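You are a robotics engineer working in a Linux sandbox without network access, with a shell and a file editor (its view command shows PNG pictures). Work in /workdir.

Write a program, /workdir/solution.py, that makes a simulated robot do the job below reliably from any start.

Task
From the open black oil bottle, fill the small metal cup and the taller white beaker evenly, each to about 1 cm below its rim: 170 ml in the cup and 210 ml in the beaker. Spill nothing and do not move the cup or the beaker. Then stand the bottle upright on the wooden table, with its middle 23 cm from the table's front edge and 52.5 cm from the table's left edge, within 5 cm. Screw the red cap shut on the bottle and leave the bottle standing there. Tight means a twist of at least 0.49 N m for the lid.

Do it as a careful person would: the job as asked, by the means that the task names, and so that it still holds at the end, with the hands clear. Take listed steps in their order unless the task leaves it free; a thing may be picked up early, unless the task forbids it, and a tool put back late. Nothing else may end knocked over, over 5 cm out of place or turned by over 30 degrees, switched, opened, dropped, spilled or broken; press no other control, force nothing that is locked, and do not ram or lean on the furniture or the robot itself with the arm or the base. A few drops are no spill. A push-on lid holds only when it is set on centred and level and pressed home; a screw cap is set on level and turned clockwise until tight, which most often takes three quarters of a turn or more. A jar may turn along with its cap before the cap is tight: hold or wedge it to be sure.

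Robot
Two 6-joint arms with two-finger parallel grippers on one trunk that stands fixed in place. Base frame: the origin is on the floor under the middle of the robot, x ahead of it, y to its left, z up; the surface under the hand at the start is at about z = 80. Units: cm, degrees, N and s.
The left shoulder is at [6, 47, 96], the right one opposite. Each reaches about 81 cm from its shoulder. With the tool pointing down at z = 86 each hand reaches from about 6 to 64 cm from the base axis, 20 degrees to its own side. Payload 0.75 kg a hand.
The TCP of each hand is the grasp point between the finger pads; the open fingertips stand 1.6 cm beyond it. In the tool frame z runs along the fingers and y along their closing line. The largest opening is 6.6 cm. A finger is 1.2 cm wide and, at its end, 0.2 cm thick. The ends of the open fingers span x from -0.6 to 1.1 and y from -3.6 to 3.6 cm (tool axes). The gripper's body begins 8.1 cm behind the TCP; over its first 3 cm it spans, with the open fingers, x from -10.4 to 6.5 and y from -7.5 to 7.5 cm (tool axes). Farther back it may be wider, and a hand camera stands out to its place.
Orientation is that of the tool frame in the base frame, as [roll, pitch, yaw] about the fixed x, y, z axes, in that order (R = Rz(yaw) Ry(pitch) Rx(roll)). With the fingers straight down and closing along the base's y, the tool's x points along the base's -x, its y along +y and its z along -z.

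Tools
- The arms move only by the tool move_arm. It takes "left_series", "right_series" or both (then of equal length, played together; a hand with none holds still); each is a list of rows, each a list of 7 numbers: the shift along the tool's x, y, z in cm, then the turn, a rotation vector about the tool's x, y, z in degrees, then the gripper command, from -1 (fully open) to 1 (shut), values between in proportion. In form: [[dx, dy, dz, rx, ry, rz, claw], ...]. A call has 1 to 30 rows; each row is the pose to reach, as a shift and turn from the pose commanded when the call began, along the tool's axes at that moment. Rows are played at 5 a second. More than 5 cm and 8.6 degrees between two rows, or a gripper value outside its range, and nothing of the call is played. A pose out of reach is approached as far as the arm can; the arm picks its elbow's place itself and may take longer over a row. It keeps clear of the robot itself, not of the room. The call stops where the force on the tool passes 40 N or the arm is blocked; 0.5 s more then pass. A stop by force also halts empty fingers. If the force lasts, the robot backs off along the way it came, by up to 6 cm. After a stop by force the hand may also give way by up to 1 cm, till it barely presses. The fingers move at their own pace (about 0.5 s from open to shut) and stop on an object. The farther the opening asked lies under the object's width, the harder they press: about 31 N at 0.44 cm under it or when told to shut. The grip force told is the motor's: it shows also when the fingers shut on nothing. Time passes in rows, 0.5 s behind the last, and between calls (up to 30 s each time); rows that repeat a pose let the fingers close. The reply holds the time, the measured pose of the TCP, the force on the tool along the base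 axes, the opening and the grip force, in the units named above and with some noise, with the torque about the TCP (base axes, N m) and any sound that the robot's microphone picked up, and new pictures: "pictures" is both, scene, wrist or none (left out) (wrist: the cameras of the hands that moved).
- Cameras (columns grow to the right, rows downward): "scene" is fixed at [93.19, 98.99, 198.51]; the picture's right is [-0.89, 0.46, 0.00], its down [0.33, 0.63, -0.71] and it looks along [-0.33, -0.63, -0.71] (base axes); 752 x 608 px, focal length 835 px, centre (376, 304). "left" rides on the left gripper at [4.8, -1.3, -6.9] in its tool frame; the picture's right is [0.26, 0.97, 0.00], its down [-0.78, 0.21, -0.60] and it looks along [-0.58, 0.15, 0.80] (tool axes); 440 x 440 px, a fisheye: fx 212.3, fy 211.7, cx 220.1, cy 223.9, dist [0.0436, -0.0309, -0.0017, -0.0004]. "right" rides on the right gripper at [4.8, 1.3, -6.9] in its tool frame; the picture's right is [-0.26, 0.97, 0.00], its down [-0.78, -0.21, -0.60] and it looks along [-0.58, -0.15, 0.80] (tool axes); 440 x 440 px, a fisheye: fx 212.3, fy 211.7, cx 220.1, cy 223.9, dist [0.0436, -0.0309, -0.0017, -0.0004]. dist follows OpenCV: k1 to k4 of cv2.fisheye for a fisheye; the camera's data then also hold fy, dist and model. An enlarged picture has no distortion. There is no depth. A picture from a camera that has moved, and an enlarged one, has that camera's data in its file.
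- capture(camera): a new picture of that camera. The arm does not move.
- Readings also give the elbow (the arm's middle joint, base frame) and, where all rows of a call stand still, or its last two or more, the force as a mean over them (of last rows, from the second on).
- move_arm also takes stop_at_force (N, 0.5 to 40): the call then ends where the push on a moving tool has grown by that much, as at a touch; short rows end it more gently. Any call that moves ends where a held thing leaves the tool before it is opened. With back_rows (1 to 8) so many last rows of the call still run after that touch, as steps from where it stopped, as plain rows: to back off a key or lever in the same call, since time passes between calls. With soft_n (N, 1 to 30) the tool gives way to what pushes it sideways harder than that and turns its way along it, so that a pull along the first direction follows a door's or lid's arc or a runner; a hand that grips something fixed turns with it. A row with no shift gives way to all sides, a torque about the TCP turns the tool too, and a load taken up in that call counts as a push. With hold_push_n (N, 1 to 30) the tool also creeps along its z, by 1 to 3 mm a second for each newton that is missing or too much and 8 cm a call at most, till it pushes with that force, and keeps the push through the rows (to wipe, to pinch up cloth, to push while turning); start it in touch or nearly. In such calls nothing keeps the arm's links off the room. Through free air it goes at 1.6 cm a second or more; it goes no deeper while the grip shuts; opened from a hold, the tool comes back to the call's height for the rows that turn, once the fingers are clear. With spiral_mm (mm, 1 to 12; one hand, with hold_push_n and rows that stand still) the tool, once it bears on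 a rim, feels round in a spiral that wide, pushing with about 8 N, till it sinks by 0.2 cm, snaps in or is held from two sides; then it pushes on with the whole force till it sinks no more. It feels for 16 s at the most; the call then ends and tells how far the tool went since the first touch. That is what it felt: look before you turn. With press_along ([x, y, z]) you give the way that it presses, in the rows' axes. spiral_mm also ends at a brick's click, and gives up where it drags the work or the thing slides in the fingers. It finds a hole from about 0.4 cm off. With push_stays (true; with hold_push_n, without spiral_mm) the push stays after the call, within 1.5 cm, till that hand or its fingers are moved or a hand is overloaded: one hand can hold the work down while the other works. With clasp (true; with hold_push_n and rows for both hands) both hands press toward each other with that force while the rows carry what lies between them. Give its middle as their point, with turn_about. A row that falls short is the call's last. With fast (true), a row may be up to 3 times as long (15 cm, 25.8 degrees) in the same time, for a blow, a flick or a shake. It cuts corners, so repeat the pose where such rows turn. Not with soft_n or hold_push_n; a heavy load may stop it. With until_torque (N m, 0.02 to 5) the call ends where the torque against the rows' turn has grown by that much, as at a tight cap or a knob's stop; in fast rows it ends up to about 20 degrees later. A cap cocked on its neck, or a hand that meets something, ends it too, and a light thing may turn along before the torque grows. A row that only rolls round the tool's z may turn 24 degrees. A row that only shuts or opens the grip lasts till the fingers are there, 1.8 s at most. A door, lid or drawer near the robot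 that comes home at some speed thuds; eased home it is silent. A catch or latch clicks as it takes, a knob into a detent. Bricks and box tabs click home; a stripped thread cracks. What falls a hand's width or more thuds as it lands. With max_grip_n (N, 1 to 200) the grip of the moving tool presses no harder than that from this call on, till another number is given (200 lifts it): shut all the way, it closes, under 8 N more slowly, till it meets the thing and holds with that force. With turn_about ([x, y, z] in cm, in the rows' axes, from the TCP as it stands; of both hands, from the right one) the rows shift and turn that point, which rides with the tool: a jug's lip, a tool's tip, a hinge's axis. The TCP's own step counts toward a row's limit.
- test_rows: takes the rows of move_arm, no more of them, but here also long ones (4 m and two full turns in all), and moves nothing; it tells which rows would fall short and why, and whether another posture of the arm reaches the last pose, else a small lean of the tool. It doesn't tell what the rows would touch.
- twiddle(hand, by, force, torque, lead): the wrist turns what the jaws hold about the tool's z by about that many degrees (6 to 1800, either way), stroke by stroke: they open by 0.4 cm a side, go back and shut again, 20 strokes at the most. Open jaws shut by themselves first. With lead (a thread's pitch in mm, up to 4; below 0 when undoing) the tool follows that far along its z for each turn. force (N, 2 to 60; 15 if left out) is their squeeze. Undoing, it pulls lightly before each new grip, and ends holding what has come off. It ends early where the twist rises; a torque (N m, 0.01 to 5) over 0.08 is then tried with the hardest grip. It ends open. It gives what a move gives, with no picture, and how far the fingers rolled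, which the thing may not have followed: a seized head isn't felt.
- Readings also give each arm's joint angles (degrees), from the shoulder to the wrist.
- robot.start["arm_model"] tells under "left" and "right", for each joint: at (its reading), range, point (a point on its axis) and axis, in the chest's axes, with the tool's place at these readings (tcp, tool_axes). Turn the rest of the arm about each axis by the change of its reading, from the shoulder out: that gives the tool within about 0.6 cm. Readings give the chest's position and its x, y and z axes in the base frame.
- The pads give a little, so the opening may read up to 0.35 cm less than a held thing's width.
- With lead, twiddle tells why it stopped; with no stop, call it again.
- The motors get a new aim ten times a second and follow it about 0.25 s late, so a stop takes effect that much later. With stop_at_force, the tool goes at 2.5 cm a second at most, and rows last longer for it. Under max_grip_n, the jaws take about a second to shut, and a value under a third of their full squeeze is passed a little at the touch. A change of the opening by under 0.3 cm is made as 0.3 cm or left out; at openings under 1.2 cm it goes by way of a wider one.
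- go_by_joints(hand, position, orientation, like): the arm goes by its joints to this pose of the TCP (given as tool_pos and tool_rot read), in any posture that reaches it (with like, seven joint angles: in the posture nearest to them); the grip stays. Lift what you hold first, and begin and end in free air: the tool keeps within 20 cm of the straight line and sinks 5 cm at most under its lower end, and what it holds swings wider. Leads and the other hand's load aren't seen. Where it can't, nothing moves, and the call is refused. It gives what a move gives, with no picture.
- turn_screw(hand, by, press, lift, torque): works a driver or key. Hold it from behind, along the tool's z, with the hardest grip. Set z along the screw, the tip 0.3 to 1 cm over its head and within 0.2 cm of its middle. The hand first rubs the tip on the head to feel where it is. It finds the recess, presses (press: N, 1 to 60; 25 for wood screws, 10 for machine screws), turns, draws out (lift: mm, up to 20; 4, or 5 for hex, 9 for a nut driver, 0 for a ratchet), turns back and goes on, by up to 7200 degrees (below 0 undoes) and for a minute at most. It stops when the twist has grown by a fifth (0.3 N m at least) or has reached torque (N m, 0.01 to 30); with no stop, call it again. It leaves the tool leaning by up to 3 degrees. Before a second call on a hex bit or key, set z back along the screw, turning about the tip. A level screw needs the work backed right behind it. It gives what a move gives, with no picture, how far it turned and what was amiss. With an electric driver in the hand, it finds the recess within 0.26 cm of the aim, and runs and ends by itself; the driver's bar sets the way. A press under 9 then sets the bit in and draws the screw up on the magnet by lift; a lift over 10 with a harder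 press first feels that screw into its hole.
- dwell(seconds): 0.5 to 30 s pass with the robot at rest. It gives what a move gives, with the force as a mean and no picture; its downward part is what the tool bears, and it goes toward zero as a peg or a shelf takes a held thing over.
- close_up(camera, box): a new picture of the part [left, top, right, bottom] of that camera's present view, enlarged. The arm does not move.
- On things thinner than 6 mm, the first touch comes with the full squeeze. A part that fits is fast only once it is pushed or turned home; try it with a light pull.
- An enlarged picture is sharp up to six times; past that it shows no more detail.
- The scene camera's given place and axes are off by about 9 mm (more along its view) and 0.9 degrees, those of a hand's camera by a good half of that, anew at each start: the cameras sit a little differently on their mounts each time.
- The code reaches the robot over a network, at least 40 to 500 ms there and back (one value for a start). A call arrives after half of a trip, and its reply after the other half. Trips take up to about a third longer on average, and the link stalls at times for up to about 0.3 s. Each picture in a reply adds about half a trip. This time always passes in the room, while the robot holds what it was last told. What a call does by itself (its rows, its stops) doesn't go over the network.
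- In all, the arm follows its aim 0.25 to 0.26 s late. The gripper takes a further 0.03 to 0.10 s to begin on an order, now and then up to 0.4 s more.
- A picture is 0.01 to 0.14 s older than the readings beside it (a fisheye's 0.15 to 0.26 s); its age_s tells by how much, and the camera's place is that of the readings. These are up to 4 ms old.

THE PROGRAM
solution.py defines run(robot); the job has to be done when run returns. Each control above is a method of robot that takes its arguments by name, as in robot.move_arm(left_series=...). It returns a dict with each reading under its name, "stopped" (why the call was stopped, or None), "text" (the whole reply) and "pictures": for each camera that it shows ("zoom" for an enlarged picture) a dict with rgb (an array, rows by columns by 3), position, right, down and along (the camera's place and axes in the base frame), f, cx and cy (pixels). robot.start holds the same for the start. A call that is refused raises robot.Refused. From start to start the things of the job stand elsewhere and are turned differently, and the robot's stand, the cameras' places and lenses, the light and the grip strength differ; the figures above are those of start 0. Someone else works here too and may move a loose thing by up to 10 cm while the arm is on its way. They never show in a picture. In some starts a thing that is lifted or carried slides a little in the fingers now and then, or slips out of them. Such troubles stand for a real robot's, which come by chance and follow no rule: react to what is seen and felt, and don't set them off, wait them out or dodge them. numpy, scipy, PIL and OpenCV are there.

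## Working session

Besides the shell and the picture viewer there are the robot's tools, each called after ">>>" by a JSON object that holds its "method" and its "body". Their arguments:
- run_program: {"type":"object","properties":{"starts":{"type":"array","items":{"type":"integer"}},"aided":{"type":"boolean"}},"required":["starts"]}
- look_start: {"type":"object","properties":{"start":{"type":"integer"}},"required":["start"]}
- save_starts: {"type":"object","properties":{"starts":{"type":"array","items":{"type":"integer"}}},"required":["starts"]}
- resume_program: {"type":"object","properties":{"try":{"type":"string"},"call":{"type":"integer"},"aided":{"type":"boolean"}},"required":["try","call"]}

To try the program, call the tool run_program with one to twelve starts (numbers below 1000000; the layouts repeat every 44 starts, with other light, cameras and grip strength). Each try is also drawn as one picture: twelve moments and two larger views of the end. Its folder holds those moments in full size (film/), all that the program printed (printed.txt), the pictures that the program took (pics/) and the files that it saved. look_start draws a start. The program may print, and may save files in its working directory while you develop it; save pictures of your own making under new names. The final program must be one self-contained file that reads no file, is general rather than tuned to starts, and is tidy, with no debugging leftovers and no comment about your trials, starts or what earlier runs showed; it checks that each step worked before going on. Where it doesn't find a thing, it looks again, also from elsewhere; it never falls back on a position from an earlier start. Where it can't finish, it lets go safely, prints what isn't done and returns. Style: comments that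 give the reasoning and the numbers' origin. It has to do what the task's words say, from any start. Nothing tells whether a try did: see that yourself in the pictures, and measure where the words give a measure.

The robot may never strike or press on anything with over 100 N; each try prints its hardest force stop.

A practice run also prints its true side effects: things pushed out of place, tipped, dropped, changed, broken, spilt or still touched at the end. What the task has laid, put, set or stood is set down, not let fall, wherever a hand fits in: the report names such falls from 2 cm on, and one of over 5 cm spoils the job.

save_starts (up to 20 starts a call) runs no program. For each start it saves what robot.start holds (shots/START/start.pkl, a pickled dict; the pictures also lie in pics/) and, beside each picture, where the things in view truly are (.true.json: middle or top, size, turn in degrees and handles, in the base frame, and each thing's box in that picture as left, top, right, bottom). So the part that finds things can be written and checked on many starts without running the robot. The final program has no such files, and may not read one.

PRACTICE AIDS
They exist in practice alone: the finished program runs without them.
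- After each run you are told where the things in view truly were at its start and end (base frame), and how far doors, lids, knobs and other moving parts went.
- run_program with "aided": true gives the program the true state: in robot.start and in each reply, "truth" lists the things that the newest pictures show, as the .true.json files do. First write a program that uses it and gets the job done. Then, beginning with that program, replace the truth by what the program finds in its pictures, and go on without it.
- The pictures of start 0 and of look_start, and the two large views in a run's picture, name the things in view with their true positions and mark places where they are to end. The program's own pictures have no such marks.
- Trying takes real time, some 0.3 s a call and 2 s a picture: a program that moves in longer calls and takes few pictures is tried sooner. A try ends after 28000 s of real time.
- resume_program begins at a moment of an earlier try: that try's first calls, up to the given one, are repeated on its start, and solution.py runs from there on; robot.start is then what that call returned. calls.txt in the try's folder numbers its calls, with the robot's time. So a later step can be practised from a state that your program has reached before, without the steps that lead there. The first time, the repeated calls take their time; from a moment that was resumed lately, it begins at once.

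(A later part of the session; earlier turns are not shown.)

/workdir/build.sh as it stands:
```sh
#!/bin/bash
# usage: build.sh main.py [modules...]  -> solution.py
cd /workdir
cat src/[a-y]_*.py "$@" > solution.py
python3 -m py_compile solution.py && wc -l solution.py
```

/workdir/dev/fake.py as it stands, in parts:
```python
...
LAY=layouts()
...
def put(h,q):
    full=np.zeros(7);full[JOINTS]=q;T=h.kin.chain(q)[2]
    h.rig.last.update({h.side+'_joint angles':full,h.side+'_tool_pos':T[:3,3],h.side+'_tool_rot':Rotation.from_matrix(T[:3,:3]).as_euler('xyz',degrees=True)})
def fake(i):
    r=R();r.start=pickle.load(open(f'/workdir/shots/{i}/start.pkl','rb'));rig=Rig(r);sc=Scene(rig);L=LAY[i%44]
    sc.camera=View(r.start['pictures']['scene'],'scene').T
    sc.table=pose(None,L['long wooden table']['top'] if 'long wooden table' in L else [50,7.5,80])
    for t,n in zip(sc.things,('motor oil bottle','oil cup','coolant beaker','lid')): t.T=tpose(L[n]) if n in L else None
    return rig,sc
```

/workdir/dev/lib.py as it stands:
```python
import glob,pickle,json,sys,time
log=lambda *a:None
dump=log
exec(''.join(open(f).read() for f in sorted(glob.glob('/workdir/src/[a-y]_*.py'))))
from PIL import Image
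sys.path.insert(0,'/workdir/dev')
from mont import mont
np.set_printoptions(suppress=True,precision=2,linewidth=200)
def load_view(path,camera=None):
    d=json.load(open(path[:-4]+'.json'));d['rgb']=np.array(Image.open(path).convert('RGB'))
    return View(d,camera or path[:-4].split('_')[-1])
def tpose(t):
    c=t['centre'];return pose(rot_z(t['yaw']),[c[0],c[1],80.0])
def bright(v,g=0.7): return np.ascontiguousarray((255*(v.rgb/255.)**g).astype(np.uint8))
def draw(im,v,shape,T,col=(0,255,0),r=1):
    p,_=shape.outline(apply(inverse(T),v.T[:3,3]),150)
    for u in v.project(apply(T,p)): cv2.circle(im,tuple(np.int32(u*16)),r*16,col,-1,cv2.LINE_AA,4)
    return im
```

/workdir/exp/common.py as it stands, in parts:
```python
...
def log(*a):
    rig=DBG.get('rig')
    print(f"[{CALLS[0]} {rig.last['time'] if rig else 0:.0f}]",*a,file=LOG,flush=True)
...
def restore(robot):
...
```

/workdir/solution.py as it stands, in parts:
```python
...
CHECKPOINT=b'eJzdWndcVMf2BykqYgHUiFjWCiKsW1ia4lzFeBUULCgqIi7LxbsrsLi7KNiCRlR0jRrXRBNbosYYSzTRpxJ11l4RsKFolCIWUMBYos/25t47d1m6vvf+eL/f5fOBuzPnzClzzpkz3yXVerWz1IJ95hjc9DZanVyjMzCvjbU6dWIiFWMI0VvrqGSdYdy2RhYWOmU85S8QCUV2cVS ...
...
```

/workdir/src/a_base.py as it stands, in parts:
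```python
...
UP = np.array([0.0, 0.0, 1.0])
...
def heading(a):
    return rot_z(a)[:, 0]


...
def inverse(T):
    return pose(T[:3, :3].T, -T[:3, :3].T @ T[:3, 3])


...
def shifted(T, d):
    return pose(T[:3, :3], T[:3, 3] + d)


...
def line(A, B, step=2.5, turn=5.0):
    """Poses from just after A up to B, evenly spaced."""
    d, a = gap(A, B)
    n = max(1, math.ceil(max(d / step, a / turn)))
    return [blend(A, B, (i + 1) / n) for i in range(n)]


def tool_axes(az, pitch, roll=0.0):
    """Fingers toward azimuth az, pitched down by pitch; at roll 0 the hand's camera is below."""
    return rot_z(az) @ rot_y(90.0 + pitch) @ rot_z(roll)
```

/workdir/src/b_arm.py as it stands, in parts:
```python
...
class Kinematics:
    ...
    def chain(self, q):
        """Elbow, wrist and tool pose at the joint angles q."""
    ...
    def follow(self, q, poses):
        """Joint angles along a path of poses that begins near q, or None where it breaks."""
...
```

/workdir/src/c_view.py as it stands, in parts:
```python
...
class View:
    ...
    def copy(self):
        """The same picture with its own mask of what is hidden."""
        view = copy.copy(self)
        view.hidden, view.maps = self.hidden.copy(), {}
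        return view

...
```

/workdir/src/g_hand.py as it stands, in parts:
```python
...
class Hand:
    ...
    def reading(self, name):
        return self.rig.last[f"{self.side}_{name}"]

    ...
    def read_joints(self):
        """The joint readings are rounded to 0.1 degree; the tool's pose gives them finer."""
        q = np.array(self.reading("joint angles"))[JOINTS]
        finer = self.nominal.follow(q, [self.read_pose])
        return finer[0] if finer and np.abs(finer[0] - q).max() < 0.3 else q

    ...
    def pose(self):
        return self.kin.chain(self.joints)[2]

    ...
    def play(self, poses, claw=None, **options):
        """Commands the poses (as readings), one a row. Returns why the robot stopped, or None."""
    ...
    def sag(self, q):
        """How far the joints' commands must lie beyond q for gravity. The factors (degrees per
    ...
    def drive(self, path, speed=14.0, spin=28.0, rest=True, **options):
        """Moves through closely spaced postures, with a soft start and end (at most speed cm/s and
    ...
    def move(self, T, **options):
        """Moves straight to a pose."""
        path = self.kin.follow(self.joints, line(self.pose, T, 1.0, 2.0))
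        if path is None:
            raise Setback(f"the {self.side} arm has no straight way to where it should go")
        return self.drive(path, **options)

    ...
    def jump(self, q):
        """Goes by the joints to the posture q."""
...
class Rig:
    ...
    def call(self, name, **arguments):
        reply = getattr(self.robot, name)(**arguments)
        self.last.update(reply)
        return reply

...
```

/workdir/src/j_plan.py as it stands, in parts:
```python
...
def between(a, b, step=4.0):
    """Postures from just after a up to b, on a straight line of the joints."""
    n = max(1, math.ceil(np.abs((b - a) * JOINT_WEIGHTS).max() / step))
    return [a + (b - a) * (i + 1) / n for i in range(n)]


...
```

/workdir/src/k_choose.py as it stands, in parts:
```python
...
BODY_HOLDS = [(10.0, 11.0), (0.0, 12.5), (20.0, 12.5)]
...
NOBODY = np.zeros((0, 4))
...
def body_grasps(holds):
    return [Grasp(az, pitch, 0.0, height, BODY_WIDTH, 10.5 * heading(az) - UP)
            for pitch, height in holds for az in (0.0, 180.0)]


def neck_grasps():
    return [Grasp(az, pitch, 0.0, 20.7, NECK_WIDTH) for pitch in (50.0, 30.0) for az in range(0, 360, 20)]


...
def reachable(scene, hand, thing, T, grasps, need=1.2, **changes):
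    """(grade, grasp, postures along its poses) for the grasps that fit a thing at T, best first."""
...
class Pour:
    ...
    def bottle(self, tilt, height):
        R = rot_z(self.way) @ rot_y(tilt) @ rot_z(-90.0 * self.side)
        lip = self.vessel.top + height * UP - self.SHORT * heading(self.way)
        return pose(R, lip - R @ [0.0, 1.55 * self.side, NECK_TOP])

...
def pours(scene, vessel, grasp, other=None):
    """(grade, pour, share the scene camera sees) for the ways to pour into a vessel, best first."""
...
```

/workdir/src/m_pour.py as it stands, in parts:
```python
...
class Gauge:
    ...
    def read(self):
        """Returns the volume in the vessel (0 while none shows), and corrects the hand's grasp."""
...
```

```bash
cd /workdir && cat > exp/e34.py <<'EOF'
def run(robot):
    sc=restore(robot); rig=sc.rig; h=rig.right
    h.move(shifted(h.pose,4*UP),speed=3)
    q0=h.read_joints.copy()
    def cmd(qs):
        return h.play([h.nominal.chain(q)[2] for q in qs])
    for elbow in (-1,1):
      for speed in (3,6,10,16):
        h.jump(q0+h.errors[:6])
        base=h.nominal.follow(h.read_joints,[h.commanded])[0]
        base[2]+=elbow*1.0; base[1]-=0.8; cmd([base]); a=h.read_joints; t0=rig.last['time']
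        n=round(10/speed*5); qs=[base+np.array([0,-10,0,0,0,0])*(i+1)/n for i in range(n)]
        stop=cmd(qs); b=h.read_joints; F=np.linalg.norm(h.reading('wrist_force')); t1=rig.last['time']
        rig.call('dwell',seconds=0.5); c=h.read_joints
        log(elbow,speed,n,stop and stop[:18],a[1:3].round(1),b[1:3].round(1),c[1:3].round(1),qs[-1][1:3].round(1),round(F),round(t1-t0,1))
EOF
./build.sh exp/common.py runs/027_start1/ck_held_68.txt exp/e34.py
```

```text
2332 solution.py
```

>>> {"method": "resume_program", "body": {"try": "runs/027_start1", "call": 68, "aided": true}}

```text
start 1: the program ran to its end; ended at 166 s after 33 calls; force stops 7, the hardest at 40 N; side effects: oil bottle is still touched; oil bottle does not stay where it was left; picture: runs/030_start1/film.png
truly, at the start (base frame, cm): motor oil bottle middle [54.9, 5.8, 91.1], turned -128.0 degrees; oil cup middle [68.4, -27.9, 83.8], turned 28.0 degrees; coolant beaker middle [42.5, -16.7, 84.5], turned -103.0 degrees; long wooden table top [50.0, -2.5, 80.0], turned 90.0 degrees
truly, at the end (base frame, cm): motor oil bottle middle [53.5, 1.2, 94.8], turned -165.0 degrees; oil cup middle [68.4, -27.9, 83.8], turned 28.0 degrees; coolant beaker middle [42.5, -16.7, 84.5], turned -103.0 degrees; long wooden table top [50.0, -2.5, 80.0], turned 90.0 degrees; lid middle [41.0, 8.0, 81.1], turned 90.0 degrees
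```

```bash
cd /workdir; cut -c1-200 runs/030_start1/log.txt; grep joints runs/030_start1/calls.txt | head -20; sed -n '69,80p' runs/030_start1/calls.txt
```

```text
[72 129]    TEXT move_arm stopped in row 7 (right hand): the force on the tool passed its limit at 40 N (the readings are from after the stop); the commanded pose is now the measured one []
[73 130] -1 3 17 stopped in row 7 ( [45.9 73. ] [45.8 72.6] [45.7 72.8] [32.4 71.9] 2 2.1
[76 134]    TEXT move_arm stopped in row 6 (right hand): the force on the tool passed its limit at 40 N (the readings are from after the stop); the commanded pose is now the measured one []
[77 135] -1 6 8 stopped in row 6 ( [45.8 72.9] [45.7 72.6] [45.7 72.6] [32.4 71.9] 3 1.8
[80 138]    TEXT move_arm stopped in row 4 (right hand): the force on the tool passed its limit at 40 N (the readings are from after the stop); the commanded pose is now the measured one []
[81 139] -1 10 5 stopped in row 4 ( [45.7 73. ] [45.6 72.9] [45.6 72.9] [32.4 71.9] 3 1.4
[84 143]    TEXT move_arm stopped in row 3 (right hand): the force on the tool passed its limit at 40 N (the readings are from after the stop); the commanded pose is now the measured one []
[85 144] -1 16 3 stopped in row 3 ( [45.7 72.7] [45.6 72.8] [45.7 72.8] [32.4 71.9] 3 1.4
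[89 151] 1 3 17 None [45.6 74. ] [36.5 74.5] [36.5 74.5] [32.4 73.9] 23 4.1
[92 155]    TEXT move_arm stopped in row 6 (right hand): the force on the tool passed its limit at 40 N (the readings are from after the stop); the commanded pose is now the measured one []
[93 157] 1 6 8 stopped in row 6 ( [44.3 74. ] [44.1 74.2] [44.1 74.2] [32.4 73.9] 1 1.8
[96 160]    TEXT move_arm stopped in row 4 (right hand): the force on the tool passed its limit at 40 N (the readings are from after the stop); the commanded pose is now the measured one []
[97 161] 1 10 5 stopped in row 4 ( [44.2 74.2] [44.1 74.3] [44.2 74.2] [32.4 73.9] 2 1.5
[100 164]    TEXT move_arm stopped in row 3 (right hand): the force on the tool passed its limit at 40 N (the readings are from after the stop); the commanded pose is now the measured one []
[101 166] 1 16 3 stopped in row 3 ( [44.4 73.9] [44.3 74.6] [44.3 74.7] [32.4 73.9] 2 1.3
1 0.9 s go_by_joints
3 2.4 s go_by_joints
70 125.7 s go_by_joints
74 130.9 s go_by_joints
78 135.8 s go_by_joints
82 140.4 s go_by_joints
86 144.9 s go_by_joints
90 152.4 s go_by_joints
94 157.5 s go_by_joints
98 162.2 s go_by_joints
69 124.7 s move_arm
70 125.7 s go_by_joints
71 126.6 s move_arm
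72 128.7 s move_arm
73 129.9 s dwell
74 130.9 s go_by_joints
75 131.8 s move_arm
76 133.6 s move_arm
77 134.8 s dwell
78 135.8 s go_by_joints
79 136.8 s move_arm
80 138.2 s move_arm
```

```bash
cd /workdir && cat > exp/e35.py <<'EOF'
def run(robot):
    sc=restore(robot); rig=sc.rig; h=rig.right
    h.move(shifted(h.pose,8*UP),speed=1.5)
    def cmd(qs):
        return h.play([h.nominal.chain(q)[2] for q in qs])
    def posture(r,z,skew):
        T=pose(tool_axes(55+skew,0),np.append((h.kin.shoulder+r*heading(55))[:2],z)+20*heading(55+skew))
        return h.kin.follow(h.joints,line(h.pose,T))[-1]
    for r,z,speeds in ((44,102,(10,16,25)),(47,102,(6,10,16)),(49,102,(3,6,10)),(51,102,(1.5,3,6)),(53,102,(0.8,1.5,3)),(55,102,(0.8,1.5))):
      q0=posture(r,z,-25)
      for speed in speeds:
        h.drive(between(h.joints,q0),speed=5)
        h.jump(q0)
        base=h.nominal.follow(h.read_joints,[h.commanded])[0]
        base[2]-=0.6; base[1]-=1.2; cmd([base]); a=h.read_joints; t0=rig.last['time']
        D=min(12,4*speed); n=round(D/speed*5); qs=[base+np.array([0,-D,0,0,0,0])*(i+1)/n for i in range(n)]
        stop=cmd(qs); b=h.read_joints; F=np.linalg.norm(h.reading('wrist_force')); t1=rig.last['time']
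        log(r,'sag',round(h.sag(q0)[1]-h.bias[1],2),speed,n,stop and stop[:18],a[1:3].round(1),b[1:3].round(1),qs[-1][1:3].round(1),round(F),round(t1-t0,1))
        if stop:
            h.jump(h.joints); break
EOF
./build.sh exp/common.py runs/027_start1/ck_held_68.txt exp/e35.py
```

```text
2337 solution.py
```

>>> {"method": "resume_program", "body": {"try": "runs/027_start1", "call": 68, "aided": true}}

```text
start 1: the program ran to its end; ended at 274 s after 65 calls; force stops 3, the hardest at 40 N; side effects: oil bottle is still touched; picture: runs/031_start1/film.png
truly, at the start (base frame, cm): motor oil bottle middle [54.9, 5.8, 91.1], turned -128.0 degrees; oil cup middle [68.4, -27.9, 83.8], turned 28.0 degrees; coolant beaker middle [42.5, -16.7, 84.5], turned -103.0 degrees; long wooden table top [50.0, -2.5, 80.0], turned 90.0 degrees
truly, at the end (base frame, cm): motor oil bottle middle [55.3, 7.7, 98.3], turned -150.0 degrees; oil cup middle [68.4, -27.9, 83.8], turned 28.0 degrees; coolant beaker middle [42.5, -16.7, 84.5], turned -103.0 degrees; long wooden table top [50.0, -2.5, 80.0], turned 90.0 degrees; lid middle [41.0, 8.0, 81.1], turned 90.0 degrees
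```

```bash
cd /workdir; cut -c1-120 runs/031_start1/log.txt
```

```text
[74 139] 44 sag -2.08 10 6 None [29.  96.1] [16.7 95.9] [13.2 95.2] 16 1.9
[78 148] 44 sag -2.08 16 4 None [28.3 96.6] [16.9 96.3] [13.5 95.2] 12 1.5
[82 157] 44 sag -2.08 25 2 None [28.6 96.2] [17.  96.1] [13.7 95.2] 14 1.5
[86 167] 47 sag -2.2 6 10 None [33.5 87.7] [21.9 87.7] [18.5 86.6] 14 2.7
[90 177] 47 sag -2.2 10 6 None [33.7 87.5] [22.  87.5] [18.4 86.6] 14 1.9
[94 186] 47 sag -2.2 16 4 None [33.6 87.7] [22.1 87.7] [18.5 86.6] 13 1.5
[98 199] 49 sag -2.28 3 20 None [37.1 81.5] [25.7 81.3] [21.8 80.4] 14 5.0
[102 209] 49 sag -2.28 6 10 None [37.1 81.7] [25.7 81.3] [21.8 80.4] 14 2.7
[106 219] 49 sag -2.28 10 6 None [37.  81.5] [25.6 81.2] [21.8 80.4] 14 1.9
[110 231] 51 sag -2.36 1.5 20 None [40.7 74.8] [35.4 74.4] [31.3 73.6] 14 4.7
[114 239]    TEXT move_arm stopped in row 10 (right hand): the force on the tool passed its limit at 40 N (the readings 
[114 239] 51 sag -2.36 3 20 stopped in row 10  [40.5 74.8] [40.2 74.7] [25.4 73.6] 1 2.6
[119 249] 53 sag -2.44 0.8 20 None [44.4 67.6] [44.2 66.8] [38.1 66. ] 36 4.8
[123 256]    TEXT move_arm stopped in row 14 (right hand): the force on the tool passed its limit at 40 N (the readings 
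[123 256] 53 sag -2.44 1.5 20 stopped in row 14  [44.5 67.1] [44.4 67. ] [35.3 66. ] 2 3.5
[128 266] 55 sag -2.52 0.8 20 None [49.  58.6] [48.8 58.4] [42.5 57.5] 32 4.8
[132 273]    TEXT move_arm stopped in row 13 (right hand): the force on the tool passed its limit at 40 N (the readings 
[132 273] 55 sag -2.52 1.5 20 stopped in row 13  [49.2 58.6] [49.1 58.4] [39.7 57.5] 6 3.2
```

```bash
cd /workdir && cat dev/lay.py | head -30; cat dev/fake.py; cat dev/t_plan.py; grep -E "tilt |settled" runs/026_start3/log.txt | awk '$6>0 || /settled/' | cut -c1-130; grep -vE "tilt |TEXT" runs/026_start3/log.txt | cut -c1-260 | tail -n 32
```

```text
import json,pickle,glob,numpy as np
for i in list(range(26,48))+[88,89]:
    T={}
    for c in ['left','right','scene']:
        for t in json.load(open(f'shots/{i}/pics/000_{c}.true.json'))['things']: T[t['name']]=t
    s=pickle.load(open(f'shots/{i}/start.pkl','rb'))
    def f(n):
        t=T.get(n)
        if t is None: return '-'
        c=t.get('centre',t.get('top'))
        return f"{c[0]:.0f},{c[1]:.0f}"
    b=T['motor oil bottle'];tb=T.get('long wooden table',{})
    print(i,'B',f('motor oil bottle'),b['yaw'],'C',f('oil cup'),'K',f('coolant beaker'),'L',f('lid'),'T',tb.get('top'),tb.get('size'),'cam',s['pictures']['scene']['position'].round().astype(int), [n for n in T if n not in('motor oil bottle','oil cup','coolant beaker','lid','long wooden table')], s['left_tool_pos'],s['right_tool_pos'])
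exec(open('/workdir/dev/lib.py').read())
def layouts():
    L={}
    for i in list(range(48))+[88,89]:
        for c in ['left','right','scene']:
            for t in json.load(open(f'/workdir/shots/{i}/pics/000_{c}.true.json'))['things']: L.setdefault(i%44,{})[t['name']]=t
    return L
LAY=layouts()
class R: pass
def put(h,q):
    full=np.zeros(7);full[JOINTS]=q;T=h.kin.chain(q)[2]
    h.rig.last.update({h.side+'_joint angles':full,h.side+'_tool_pos':T[:3,3],h.side+'_tool_rot':Rotation.from_matrix(T[:3,:3]).as_euler('xyz',degrees=True)})
def fake(i):
    r=R();r.start=pickle.load(open(f'/workdir/shots/{i}/start.pkl','rb'));rig=Rig(r);sc=Scene(rig);L=LAY[i%44]
    sc.camera=View(r.start['pictures']['scene'],'scene').T
    sc.table=pose(None,L['long wooden table']['top'] if 'long wooden table' in L else [50,7.5,80])
    for t,n in zip(sc.things,('motor oil bottle','oil cup','coolant beaker','lid')): t.T=tpose(L[n]) if n in L else None
    return rig,sc
exec(open('/workdir/dev/fake.py').read())
import warnings;warnings.simplefilter('ignore')
PARK=np.array([-10,-35,115,0,90,0.])
for i in eval(sys.argv[1]):
    rig,sc=fake(i);t0=time.time();put(rig.left,PARK);out=f'{i:2d}'
    g=[hold_grade(sc,h,[sc.cup,sc.beaker]) for h in BODY_HOLDS]
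    w=[(reachable(sc,rig.right,sc.bottle,sc.bottle.T,body_grasps([h])) or [(-9,)])[0][0] for h in BODY_HOLDS]
    print(out,np.array(g),np.array(w),f'[{time.time()-t0:.1f}]',flush=True)
[137 143]   tilt 89.54/90.03 V 103 Q 0.0 v 0.91 1.00 b 0.80 0.48 [ 0.1 -0.   0.1 -0.9] depth 3.20 [-0.6  0.   2.3] 90
[139 145]   tilt 89.88/90.29 V 116 Q 7.8 v 0.92 1.00 b 0.78 0.48 [ 0.1 -0.   0.1 -1. ] depth 2.72 [-0.7  0.   2.3] 90
[141 146]   tilt 90.10/90.61 V 130 Q 8.3 v 0.90 1.00 b 0.78 0.48 [ 0.1 -0.   0.1 -1. ] depth 2.21 [-0.8 -0.   2.3] 90
[143 148]   tilt 90.26/90.62 V 142 Q 8.0 v 0.92 1.00 b 0.75 0.49 [ 0.1 -0.   0.1 -1. ] depth 1.79 [-0.8 -0.   2.4] 90
[145 150]   tilt 90.29/90.78 V 152 Q 6.6 v 0.92 1.00 b 0.76 0.49 [ 0.1 -0.   0.1 -0.9] depth 1.46 [-0.7 -0.   2.4] 91
[147 151]   tilt 90.21/90.75 V 162 Q 5.9 v 0.91 1.00 b 0.75 0.48 [ 0.1 -0.   0.1 -0.9] depth 1.13 [-0.8 -0.1  2.4] 91
[150 156] settled cup 170.5 v 0.91 1.00 b 0.77 0.46 [ 0.1  0.   0.1 -0.8] depth 0.83
[212 225]   tilt 95.03/95.41 V 159 Q 0.0 v 0.88 1.00 b 0.86 0.51 [-0.4  0.  -0.1 -0.2] depth 2.93 [-0.7  0.   2.6] 95
[214 227]   tilt 95.37/95.84 V 174 Q 8.4 v 0.89 1.00 b 0.79 0.50 [-0.4  0.  -0.  -0.7] depth 2.45 [-0.8 -0.   2.6] 96
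[216 228]   tilt 95.50/95.76 V 183 Q 6.9 v 0.90 1.00 b 0.76 0.52 [-0.4  0.  -0.  -0.9] depth 2.15 [-0.7 -0.1  2.4] 96
[218 230]   tilt 95.55/95.89 V 193 Q 5.8 v 0.91 1.00 b 0.76 0.52 [-0.4 -0.  -0.  -0.8] depth 1.82 [-0.8 -0.   2.5] 96
[220 232]   tilt 95.49/95.89 V 200 Q 5.3 v 0.88 1.00 b 0.83 0.52 [-0.4  0.  -0.  -0.9] depth 1.58 [-0.6 -0.1  2.5] 96
[223 237] settled beaker 207.4 v 0.91 1.00 b 0.74 0.48 [-0.4 -0.  -0.1 -0.7] depth 1.34
[358 424] over l tcp [ 44.31  17.5  105.45] op 3.79 32.5 [43.5, 17.8, 104.4] 155.0 2 True 
[362 431] sunk 0.97 l tcp [ 44.55  17.38 104.46] op 3.79 32.7 [43.7, 17.6, 103.4] 155.0 0 True 
[365 433] mouth 1.0 0.7 [0.15 0.36 0.15] cap 1.00 0.69 [-0.  -0.  -0.1 -0.8]
[369 439] over l tcp [ 44.    17.67 105.41] op 3.79 32.4 [43.2, 17.9, 104.3] 155.0 1 True 
[373 445] sunk 0.95 l tcp [ 44.2   17.58 104.48] op 3.79 32.3 [43.4, 17.8, 103.4] 155.0 0 True 
[376 447] mouth 0.89 0.63 [0.19 0.32 0.17] cap 1.00 0.70 [-0.  -0.  -0.1 -0.9]
[378 450] over l tcp [ 44.03  17.26 105.45] op 3.79 32.8 [43.2, 17.5, 104.4] 155.0 1 True 
[382 457] sunk 0.96 l tcp [ 44.23  17.16 104.47] op 3.79 32.4 [43.4, 17.4, 103.4] 155.0 1 True 
[385 458] mouth 0.93 0.73 [0.14 0.35 0.15] cap 1.00 0.69 [-0.  -0.  -0.1 -0.8]
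[389 464] over l tcp [ 44.13  17.85 105.54] op 3.79 31.7 [43.3, 18.1, 104.4] 155.0 1 True 
[393 471] sunk 0.93 l tcp [ 44.45  17.6  104.5 ] op 3.79 32.0 [43.6, 17.8, 103.4] 156.0 0 True 
[396 473] mouth 0.97 0.71 [0.12 0.32 0.16] cap 1.00 0.69 [-0.  -0.  -0.1 -1.3]
[400 479] over l tcp [ 43.93  17.55 105.62] op 3.79 31.5 [43.1, 17.8, 104.5] 155.0 2 True 
[404 486] sunk 0.95 l tcp [ 44.09  17.33 104.49] op 3.79 32.6 [43.2, 17.6, 103.4] 155.0 1 True 
[407 488] mouth 0.89 0.69 [0.15 0.33 0.16] cap 1.00 0.69 [-0.  -0.  -0.1 -0.9]
[410 492] over l tcp [ 44.25  17.26 105.44] op 3.79 32.5 [43.4, 17.5, 104.3] 155.0 1 True 
[414 499] sunk 0.95 l tcp [ 44.35  17.2  104.48] op 3.79 32.2 [43.5, 17.4, 103.4] 155.0 0 True 
[415 501] SETBACK close_bottle the cap doesn't go onto the neck
[415 501] stroke 9 55.883377967176585
[415 501] travel left 0 1 [ 34.   1.  93.  14.  54. -25.]
[420 502] mouth 0.93 1.0 [0.15 0.33 0.16] cap 1.00 0.69 [-0.   0.  -0.1 -1. ]
[423 505] mouth 0.94 0.68 [0.16 0.32 0.14] cap 1.00 0.69 [-0.  -0.  -0.1 -0.9]
[423 505] over l tcp [ 44.17  17.46 105.39] op 3.78 32.9 [43.3, 17.7, 104.3] 155.0 1 True 
[431 519] sunk 2.48 l tcp [ 44.24  17.36 102.94] op 3.78 32.2 [43.4, 17.6, 101.9] 155.0 0 True 
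[435 529] 15:-0.14/-0.13 30:-0.15/-0.1 45:-0.13/0.0 60:-0.13/0.15 l tcp [ 44.64  17.41 102.82] op 3.78 31.8 [43.4, 17.6, 101.8] 95.0 0 True 
[442 546] 75:-0.01/0.01 90:0.01/0.14 105:-0.01/-0.15 120:0.03/-0.12 l tcp [ 44.59  17.41 102.89] op 3.82 32.6 [43.4, 17.6, 101.7] 36.0 0 True 
[450 564] 135:0.04/0.12 150:0.13/0.21 165:0.15/-0.03 180:0.12/0.06 l tcp [ 44.63  17.37 102.91] op 3.85 33.1 [43.4, 17.6, 101.7] -24.0 0 True 
[457 581] 195:-0.03/0.03 210:-0.02/-0.09 225:0.00/-0.01 240:-0.06/-0.33 l tcp [ 44.78  17.36 102.83] op 3.82 32.7 [43.5, 17.5, 101.6] -83.0 0 True 
[464 598] 255:0.18/0.6 270:0.55/0.65 285:0.67/0.9 300:0.78/0.81 l tcp [ 45.02  17.56 102.84] op 3.84 33.4 [43.7, 17.5, 101.6] -119.0 1 True 
[468 607] 315:0.37/0.94 l tcp [ 44.56  17.37 102.97] op 3.82 32.2 [43.6, 17.6, 101.6] -118.0 0 True 
[478 618] MEASURE cup depth 0.83 V 171 (match 0.95 seen 0.92) beaker depth 9.00 V -8 (match 0.71 seen 0.00)
[478 618] DONE 617.7
```

```bash
cd /workdir && cat > /tmp/r.py <<'EOF'
exec(open('/workdir/dev/fake.py').read())
Ls,Rs=np.array([6,47.]),np.array([6,-47.])
for i in range(44):
    L=LAY[i]; c=lambda n:np.array(L[n].get('centre',L[n].get('top'))[:2]) if n in L else np.full(2,np.nan)
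    d=lambda n,s:np.linalg.norm(c(n)-s)
    goal=c('long wooden table')+[-7,0]
    print(f"{i:2d} bot L{d('motor oil bottle',Ls):.0f} R{d('motor oil bottle',Rs):.0f} | cup {d('oil cup',Rs):.0f} beak {d('coolant beaker',Rs):.0f} | goal R{np.linalg.norm(goal-Rs):.0f} lid L{d('lid',Ls):.0f}",end='\n' if i%2 else '      ')
EOF
python3 /tmp/r.py; grep -E "tilt " runs/026_start3/log.txt | awk '{print $4,$6}' | awk '$2>0 && p==0 {print} {p=$2}'
```

```text
 0 bot L55 R57 | cup 56 beak 34 | goal R62 lid L38       1 bot L64 R72 | cup 65 beak 47 | goal R58 lid L52
 2 bot L69 R80 | cup 74 beak 48 | goal R58 lid L55       3 bot L48 R55 | cup 56 beak 42 | goal R74 lid L35
 4 bot L68 R79 | cup 75 beak 59 | goal R62 lid L49       5 bot L67 R46 | cup 59 beak 38 | goal R66 lid L50
 6 bot L55 R71 | cup 71 beak 42 | goal R66 lid L40       7 bot L48 R57 | cup 69 beak 49 | goal R73 lid L39
 8 bot L41 R70 | cup 61 beak 38 | goal R66 lid L33       9 bot L50 R52 | cup 67 beak 41 | goal R62 lid L38
10 bot L45 R70 | cup 62 beak 42 | goal R70 lid L30      11 bot L68 R44 | cup 58 beak 42 | goal R62 lid L50
12 bot L71 R39 | cup 61 beak 33 | goal R65 lid Lnan      13 bot L63 R38 | cup 59 beak 33 | goal R62 lid L55
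14 bot L50 R73 | cup 73 beak 47 | goal R66 lid L35      15 bot L60 R68 | cup 54 beak 53 | goal R70 lid L39
16 bot L47 R65 | cup 59 beak 50 | goal R70 lid L30      17 bot L51 R53 | cup 53 beak 40 | goal R66 lid L35
18 bot L61 R53 | cup 55 beak 34 | goal R65 lid L53      19 bot L57 R45 | cup 56 beak 42 | goal R70 lid L49
20 bot L71 R78 | cup 72 beak 53 | goal R58 lid L54      21 bot L61 R69 | cup 60 beak 54 | goal R70 lid L39
22 bot L37 R78 | cup 67 beak 49 | goal R70 lid L31      23 bot L59 R50 | cup 61 beak 56 | goal R66 lid L45
24 bot L67 R57 | cup 63 beak 39 | goal R73 lid L49      25 bot L66 R52 | cup 57 beak 40 | goal R69 lid L50
26 bot L57 R72 | cup 64 beak 41 | goal Rnan lid L41      27 bot L71 R83 | cup 75 beak 56 | goal R66 lid L50
28 bot L47 R60 | cup 71 beak 60 | goal R81 lid L37      29 bot L57 R55 | cup 58 beak 38 | goal R58 lid L43
30 bot L68 R35 | cup 64 beak 36 | goal R51 lid Lnan      31 bot L68 R46 | cup 68 beak 40 | goal R69 lid L46
32 bot L67 R55 | cup 76 beak 63 | goal R58 lid L55      33 bot L57 R47 | cup 58 beak 45 | goal R66 lid L41
34 bot L69 R61 | cup 47 beak 31 | goal R62 lid L46      35 bot L47 R69 | cup 53 beak 39 | goal R66 lid L34
36 bot L60 R62 | cup 68 beak 36 | goal R66 lid L47      37 bot L62 R68 | cup 74 beak 51 | goal R66 lid L47
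38 bot L47 R57 | cup 53 beak 42 | goal R62 lid L38      39 bot L69 R61 | cup 73 beak 66 | goal R58 lid L52
40 bot L68 R43 | cup 59 beak 38 | goal R66 lid L53      41 bot L61 R63 | cup 67 beak 48 | goal R66 lid L43
42 bot L61 R40 | cup 53 beak 43 | goal R62 lid L49      43 bot L70 R74 | cup 75 beak 49 | goal R62 lid L49
89.54/90.03 103
95.03/95.41 159
```

```bash
cd /workdir && python3 - <<'EOF'
import glob,pickle,zlib,base64,numpy as np
np.set_printoptions(suppress=True,precision=2,linewidth=200)
for f in sorted(glob.glob('runs/02[167]*/ck_*')):
    exec(open(f).read()); d=pickle.loads(zlib.decompress(base64.b64decode(CHECKPOINT)))
    print(f[5:],[ (h['side'][0],round(h['load'],2),h['bias']) for h in d['hands']])
EOF
cat > /tmp/r.py <<'EOF'
exec(open('/workdir/dev/fake.py').read())
def L(kin,q,load):
    elbow, wrist, T = kin.chain(q); out = heading(kin.sign * q[0])
    u, f, h = (elbow - kin.shoulder) @ out, (wrist - elbow) @ out,(T[:3, 3] - wrist) @ out
    return 0.1+0.035*u+0.021*f+0.008*h+load*0.017*(u+f+h)
PARK=np.array([-10,-35,115,0,90,0.])
for i in (1,2,4,20,27,43):
    rig,sc=fake(i);put(rig.left,PARK)
    for hand in rig.hands:
        w=reachable(sc,hand,sc.bottle,sc.bottle.T,body_grasps(BODY_HOLDS)+neck_grasps(),other=NOBODY)
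        best={}
        for g,gr,p in w: best[gr.hold]=min(best.get(gr.hold,9),round(L(hand.kin,p[1],0.6),2))
        print(i,hand.side,best)
for i in (2,4,6,7,14,27,32,37,39,43):
    rig,sc=fake(i);put(rig.left,PARK)
    for hold in BODY_HOLDS[:2]+[(0,10.0),(10,9.0)]:
        o=pours(sc,sc.cup,inverse(body_grasps([hold])[0].tool),NOBODY)
        r=sorted((round(max(L(rig.right.kin,q,0.6) for q in p.path),2),round(max(L(rig.right.kin,q,0.6) for q in p.path[16:21]),2),p.way,p.side,round(s,1),round(min(q[2] for q in p.path))) for g,p,s in o)
        print(i,hold,r[:3])
EOF
python3 /tmp/r.py 2>&1 | sed 's/np.float64//g'
```

```text
021_start0/ck_beaker_344.txt [('r', np.float64(0.29), array([-0.05,  0.29,  0.02,  0.45, -0.25, -0.19])), ('l', 0.0, array([ 0.15, -0.08,  0.09,  0.  , -0.03,  0.12]))]
021_start0/ck_cup_204.txt [('r', np.float64(0.47), array([-0.07,  0.1 , -0.12,  0.03, -0.6 , -0.01])), ('l', 0.0, array([ 0.15, -0.08,  0.09,  0.  , -0.03,  0.12]))]
021_start0/ck_stood_381.txt [('r', 0.0, array([-0.05,  0.48, -0.11,  0.52, -0.17, -0.32])), ('l', 0.0, array([ 0.02,  0.03, -0.17,  0.14,  0.06,  0.04]))]
026_start1/ck_beaker_235.txt [('r', np.float64(0.27), array([ 0.11, -1.45, -0.43, -0.9 ,  1.23, -0.01])), ('l', 0.0, array([ 0.07, -0.04,  0.2 ,  0.12, -0.17, -0.04]))]
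026_start1/ck_cup_169.txt [('r', np.float64(0.45), array([-0.02, -1.5 ,  0.08, -0.35,  0.45, -0.46])), ('l', 0.0, array([ 0.07, -0.04,  0.2 ,  0.12, -0.17, -0.04]))]
026_start3/ck_beaker_226.txt [('r', np.float64(0.27), array([ 0.01,  0.07,  0.18,  0.53, -0.34, -0.06])), ('l', 0.0, array([ 0.07,  0.09, -0.01,  0.  ,  0.07,  0.1 ]))]
026_start3/ck_cup_153.txt [('r', np.float64(0.45), array([ 0.05, -0.25, -0.22,  0.42, -0.26, -0.48])), ('l', 0.0, array([ 0.07,  0.09, -0.01,  0.  ,  0.07,  0.1 ]))]
026_start3/ck_stood_263.txt [('r', 0.0, array([-0.06,  0.33,  0.37,  1.37,  0.04, -1.14])), ('l', 0.0, array([ 0.04, -0.06,  0.03,  0.05, -0.03,  0.1 ]))]
027_start1/ck_held_68.txt [('r', 0.6, array([ 0.08,  0.14, -0.07, -0.34,  0.19, -0.04])), ('l', 0.0, array([-0.04,  0.01,  0.22,  0.11, -0.11,  0.02]))]
1 right {(30.0, 20.7): (2.44)}
1 left {(30.0, 20.7): (2.1), (50.0, 20.7): (2.21)}
2 right {}
2 left {(30.0, 20.7): (2.29)}
4 right {}
4 left {(30.0, 20.7): (2.26), (10.0, 11.0): (2.28), (0.0, 12.5): (2.29), (20.0, 12.5): (2.28), (50.0, 20.7): (2.38)}
20 right {(20.0, 12.5): (2.68), (10.0, 11.0): (2.67), (0.0, 12.5): (2.67)}
20 left {(30.0, 20.7): (2.4)}
27 right {}
27 left {(30.0, 20.7): (2.41)}
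43 right {(30.0, 20.7): (2.54), (20.0, 12.5): (2.57), (10.0, 11.0): (2.56), (0.0, 12.5): (2.56)}
43 left {(30.0, 20.7): (2.34)}
2 (10.0, 11.0) [((2.45), (2.44), 105, 1, 0.1, 63), ((2.45), (2.44), 105, 1, 0.1, 63), ((2.47), (2.37), 330, -1, 0.8, 54)]
2 (0.0, 12.5) [((2.44), (2.43), 105, 1, 0.1, 66), ((2.44), (2.43), 105, 1, 0.1, 66), ((2.47), (2.36), 330, -1, 0.9, 58)]
2 (0, 10.0) [((2.45), (2.42), 105, 1, 0.3, 68), ((2.45), (2.42), 105, 1, 0.3, 68), ((2.53), (2.27), 345, -1, 0.9, 37)]
2 (10, 9.0) [((2.45), (2.43), 105, 1, 0.3, 65), ((2.45), (2.43), 105, 1, 0.3, 65), ((2.47), (2.34), 330, -1, 0.9, 56)]
4 (10.0, 11.0) [((2.51), (2.49), 105, 1, 0.4, 57), ((2.51), (2.49), 105, 1, 0.4, 57), ((2.53), (2.42), 90, 1, 0.5, 47)]
4 (0.0, 12.5) [((2.5), (2.49), 105, 1, 0.4, 61), ((2.5), (2.49), 105, 1, 0.4, 61), ((2.52), (2.41), 90, 1, 0.4, 51)]
4 (0, 10.0) [((2.51), (2.48), 105, 1, 0.5, 62), ((2.51), (2.48), 105, 1, 0.5, 62), ((2.53), (2.38), 90, 1, 0.5, 53)]
4 (10, 9.0) [((2.51), (2.49), 105, 1, 0.5, 59), ((2.51), (2.49), 105, 1, 0.5, 59), ((2.53), (2.39), 90, 1, 0.5, 49)]
6 (10.0, 11.0) [((2.33), (2.32), 330, -1, 0.8, 73), ((2.33), (2.32), 330, -1, 0.8, 73), ((2.34), (2.28), 105, 1, 0.0, 69)]
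6 (0.0, 12.5) [((2.33), (2.31), 330, -1, 0.8, 76), ((2.33), (2.31), 330, -1, 0.8, 76), ((2.34), (2.28), 105, 1, 0.0, 72)]
6 (0, 10.0) [((2.34), (2.3), 330, -1, 1.0, 77), ((2.34), (2.3), 330, -1, 1.0, 77), ((2.35), (2.25), 105, 1, 0.0, 73)]
6 (10, 9.0) [((2.34), (2.3), 330, -1, 0.9, 75), ((2.34), (2.3), 330, -1, 0.9, 75), ((2.35), (2.26), 105, 1, 0.0, 71)]
7 (10.0, 11.0) [((2.38), (2.38), 315, -1, 0.6, 80), ((2.45), (2.22), 75, 1, 1.0, 24), ((2.5), (2.5), 300, -1, 0.4, 68)]
7 (0.0, 12.5) [((2.27), (2.26), 330, -1, 1.0, 82), ((2.27), (2.26), 330, -1, 1.0, 82), ((2.37), (2.37), 135, 1, 1.0, 80)]
7 (0, 10.0) [((2.28), (2.26), 330, -1, 1.0, 83), ((2.28), (2.26), 330, -1, 1.0, 83), ((2.39), (2.39), 315, -1, 0.7, 79)]
7 (10, 9.0) [((2.28), (2.25), 330, -1, 1.0, 80), ((2.28), (2.25), 330, -1, 1.0, 80), ((2.39), (2.39), 315, -1, 0.7, 80)]
14 (10.0, 11.0) [((2.43), (2.42), 120, 1, 0.2, 65), ((2.43), (2.42), 120, 1, 0.2, 65), ((2.43), (2.43), 330, -1, 0.8, 65)]
14 (0.0, 12.5) [((2.43), (2.42), 330, -1, 0.8, 68), ((2.43), (2.42), 330, -1, 0.8, 68), ((2.45), (2.35), 105, 1, 0.2, 59)]
14 (0, 10.0) [((2.44), (2.41), 330, -1, 0.8, 69), ((2.44), (2.41), 330, -1, 0.8, 69), ((2.46), (2.31), 105, 1, 0.2, 60)]
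14 (10, 9.0) [((2.44), (2.41), 120, 1, 0.3, 66), ((2.44), (2.41), 120, 1, 0.3, 66), ((2.44), (2.42), 330, -1, 0.8, 66)]
27 (10.0, 11.0) [((2.48), (2.48), 315, -1, 0.8, 60), ((2.48), (2.48), 315, -1, 0.8, 60)]
27 (0.0, 12.5) [((2.48), (2.48), 315, -1, 0.8, 64), ((2.48), (2.48), 315, -1, 0.8, 64), ((2.53), (2.53), 120, 1, 0.5, 64)]
27 (0, 10.0) [((2.49), (2.48), 315, -1, 0.9, 65), ((2.5), (2.36), 330, -1, 0.9, 57), ((2.5), (2.36), 330, -1, 0.9, 57)]
27 (10, 9.0) [((2.49), (2.48), 315, -1, 0.8, 62), ((2.49), (2.48), 315, -1, 0.8, 62)]
32 (10.0, 11.0) [((2.53), (2.49), 315, -1, 0.4, 53), ((2.53), (2.49), 315, -1, 0.4, 53), ((2.57), (2.43), 330, -1, 0.5, 38)]
32 (0.0, 12.5) [((2.53), (2.48), 315, -1, 0.4, 57), ((2.53), (2.48), 315, -1, 0.4, 57), ((2.56), (2.42), 330, -1, 0.5, 43)]
32 (0, 10.0) [((2.53), (2.48), 315, -1, 0.5, 58), ((2.53), (2.48), 315, -1, 0.5, 58), ((2.56), (2.38), 330, -1, 0.5, 45)]
32 (10, 9.0) [((2.53), (2.48), 315, -1, 0.4, 55), ((2.53), (2.48), 315, -1, 0.4, 55), ((2.57), (2.39), 330, -1, 0.6, 41)]
37 (10.0, 11.0) [((2.47), (2.42), 330, -1, 0.4, 58), ((2.47), (2.42), 330, -1, 0.4, 58), ((2.48), (2.41), 105, 1, 1.0, 57)]
37 (0.0, 12.5) [((2.47), (2.42), 330, -1, 0.5, 62), ((2.47), (2.42), 330, -1, 0.5, 62), ((2.51), (2.51), 315, -1, 0.3, 66)]
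37 (0, 10.0) [((2.48), (2.4), 330, -1, 0.5, 63), ((2.48), (2.4), 330, -1, 0.5, 63), ((2.52), (2.52), 315, -1, 0.3, 67)]
37 (10, 9.0) [((2.48), (2.4), 330, -1, 0.5, 60), ((2.48), (2.4), 330, -1, 0.5, 60), ((2.53), (2.33), 90, 1, 1.0, 41)]
39 (10.0, 11.0) [((2.43), (2.36), 90, 1, 0.0, 61), ((2.43), (2.36), 90, 1, 0.0, 61), ((2.45), (2.45), 105, 1, 0.1, 67)]
39 (0.0, 12.5) [((2.43), (2.36), 90, 1, 0.0, 64), ((2.43), (2.36), 90, 1, 0.0, 64), ((2.45), (2.45), 105, 1, 0.1, 70)]
39 (0, 10.0) [((2.44), (2.34), 90, 1, 0.3, 66), ((2.44), (2.34), 90, 1, 0.3, 66), ((2.44), (2.44), 105, 1, 0.4, 71)]
39 (10, 9.0) [((2.44), (2.35), 90, 1, 0.3, 63), ((2.44), (2.35), 90, 1, 0.3, 63), ((2.45), (2.45), 105, 1, 0.4, 69)]
43 (10.0, 11.0) [((2.5), (2.48), 315, -1, 0.6, 57), ((2.5), (2.48), 315, -1, 0.6, 57), ((2.51), (2.51), 105, 1, 1.0, 58)]
43 (0.0, 12.5) [((2.5), (2.47), 315, -1, 0.6, 60), ((2.5), (2.47), 315, -1, 0.6, 60), ((2.5), (2.5), 105, 1, 1.0, 62)]
43 (0, 10.0) [((2.51), (2.46), 315, -1, 0.7, 61), ((2.51), (2.46), 315, -1, 0.7, 61), ((2.51), (2.49), 105, 1, 1.0, 63)]
43 (10, 9.0) [((2.51), (2.47), 315, -1, 0.7, 58), ((2.51), (2.47), 315, -1, 0.7, 58), ((2.51), (2.5), 105, 1, 1.0, 60)]
```

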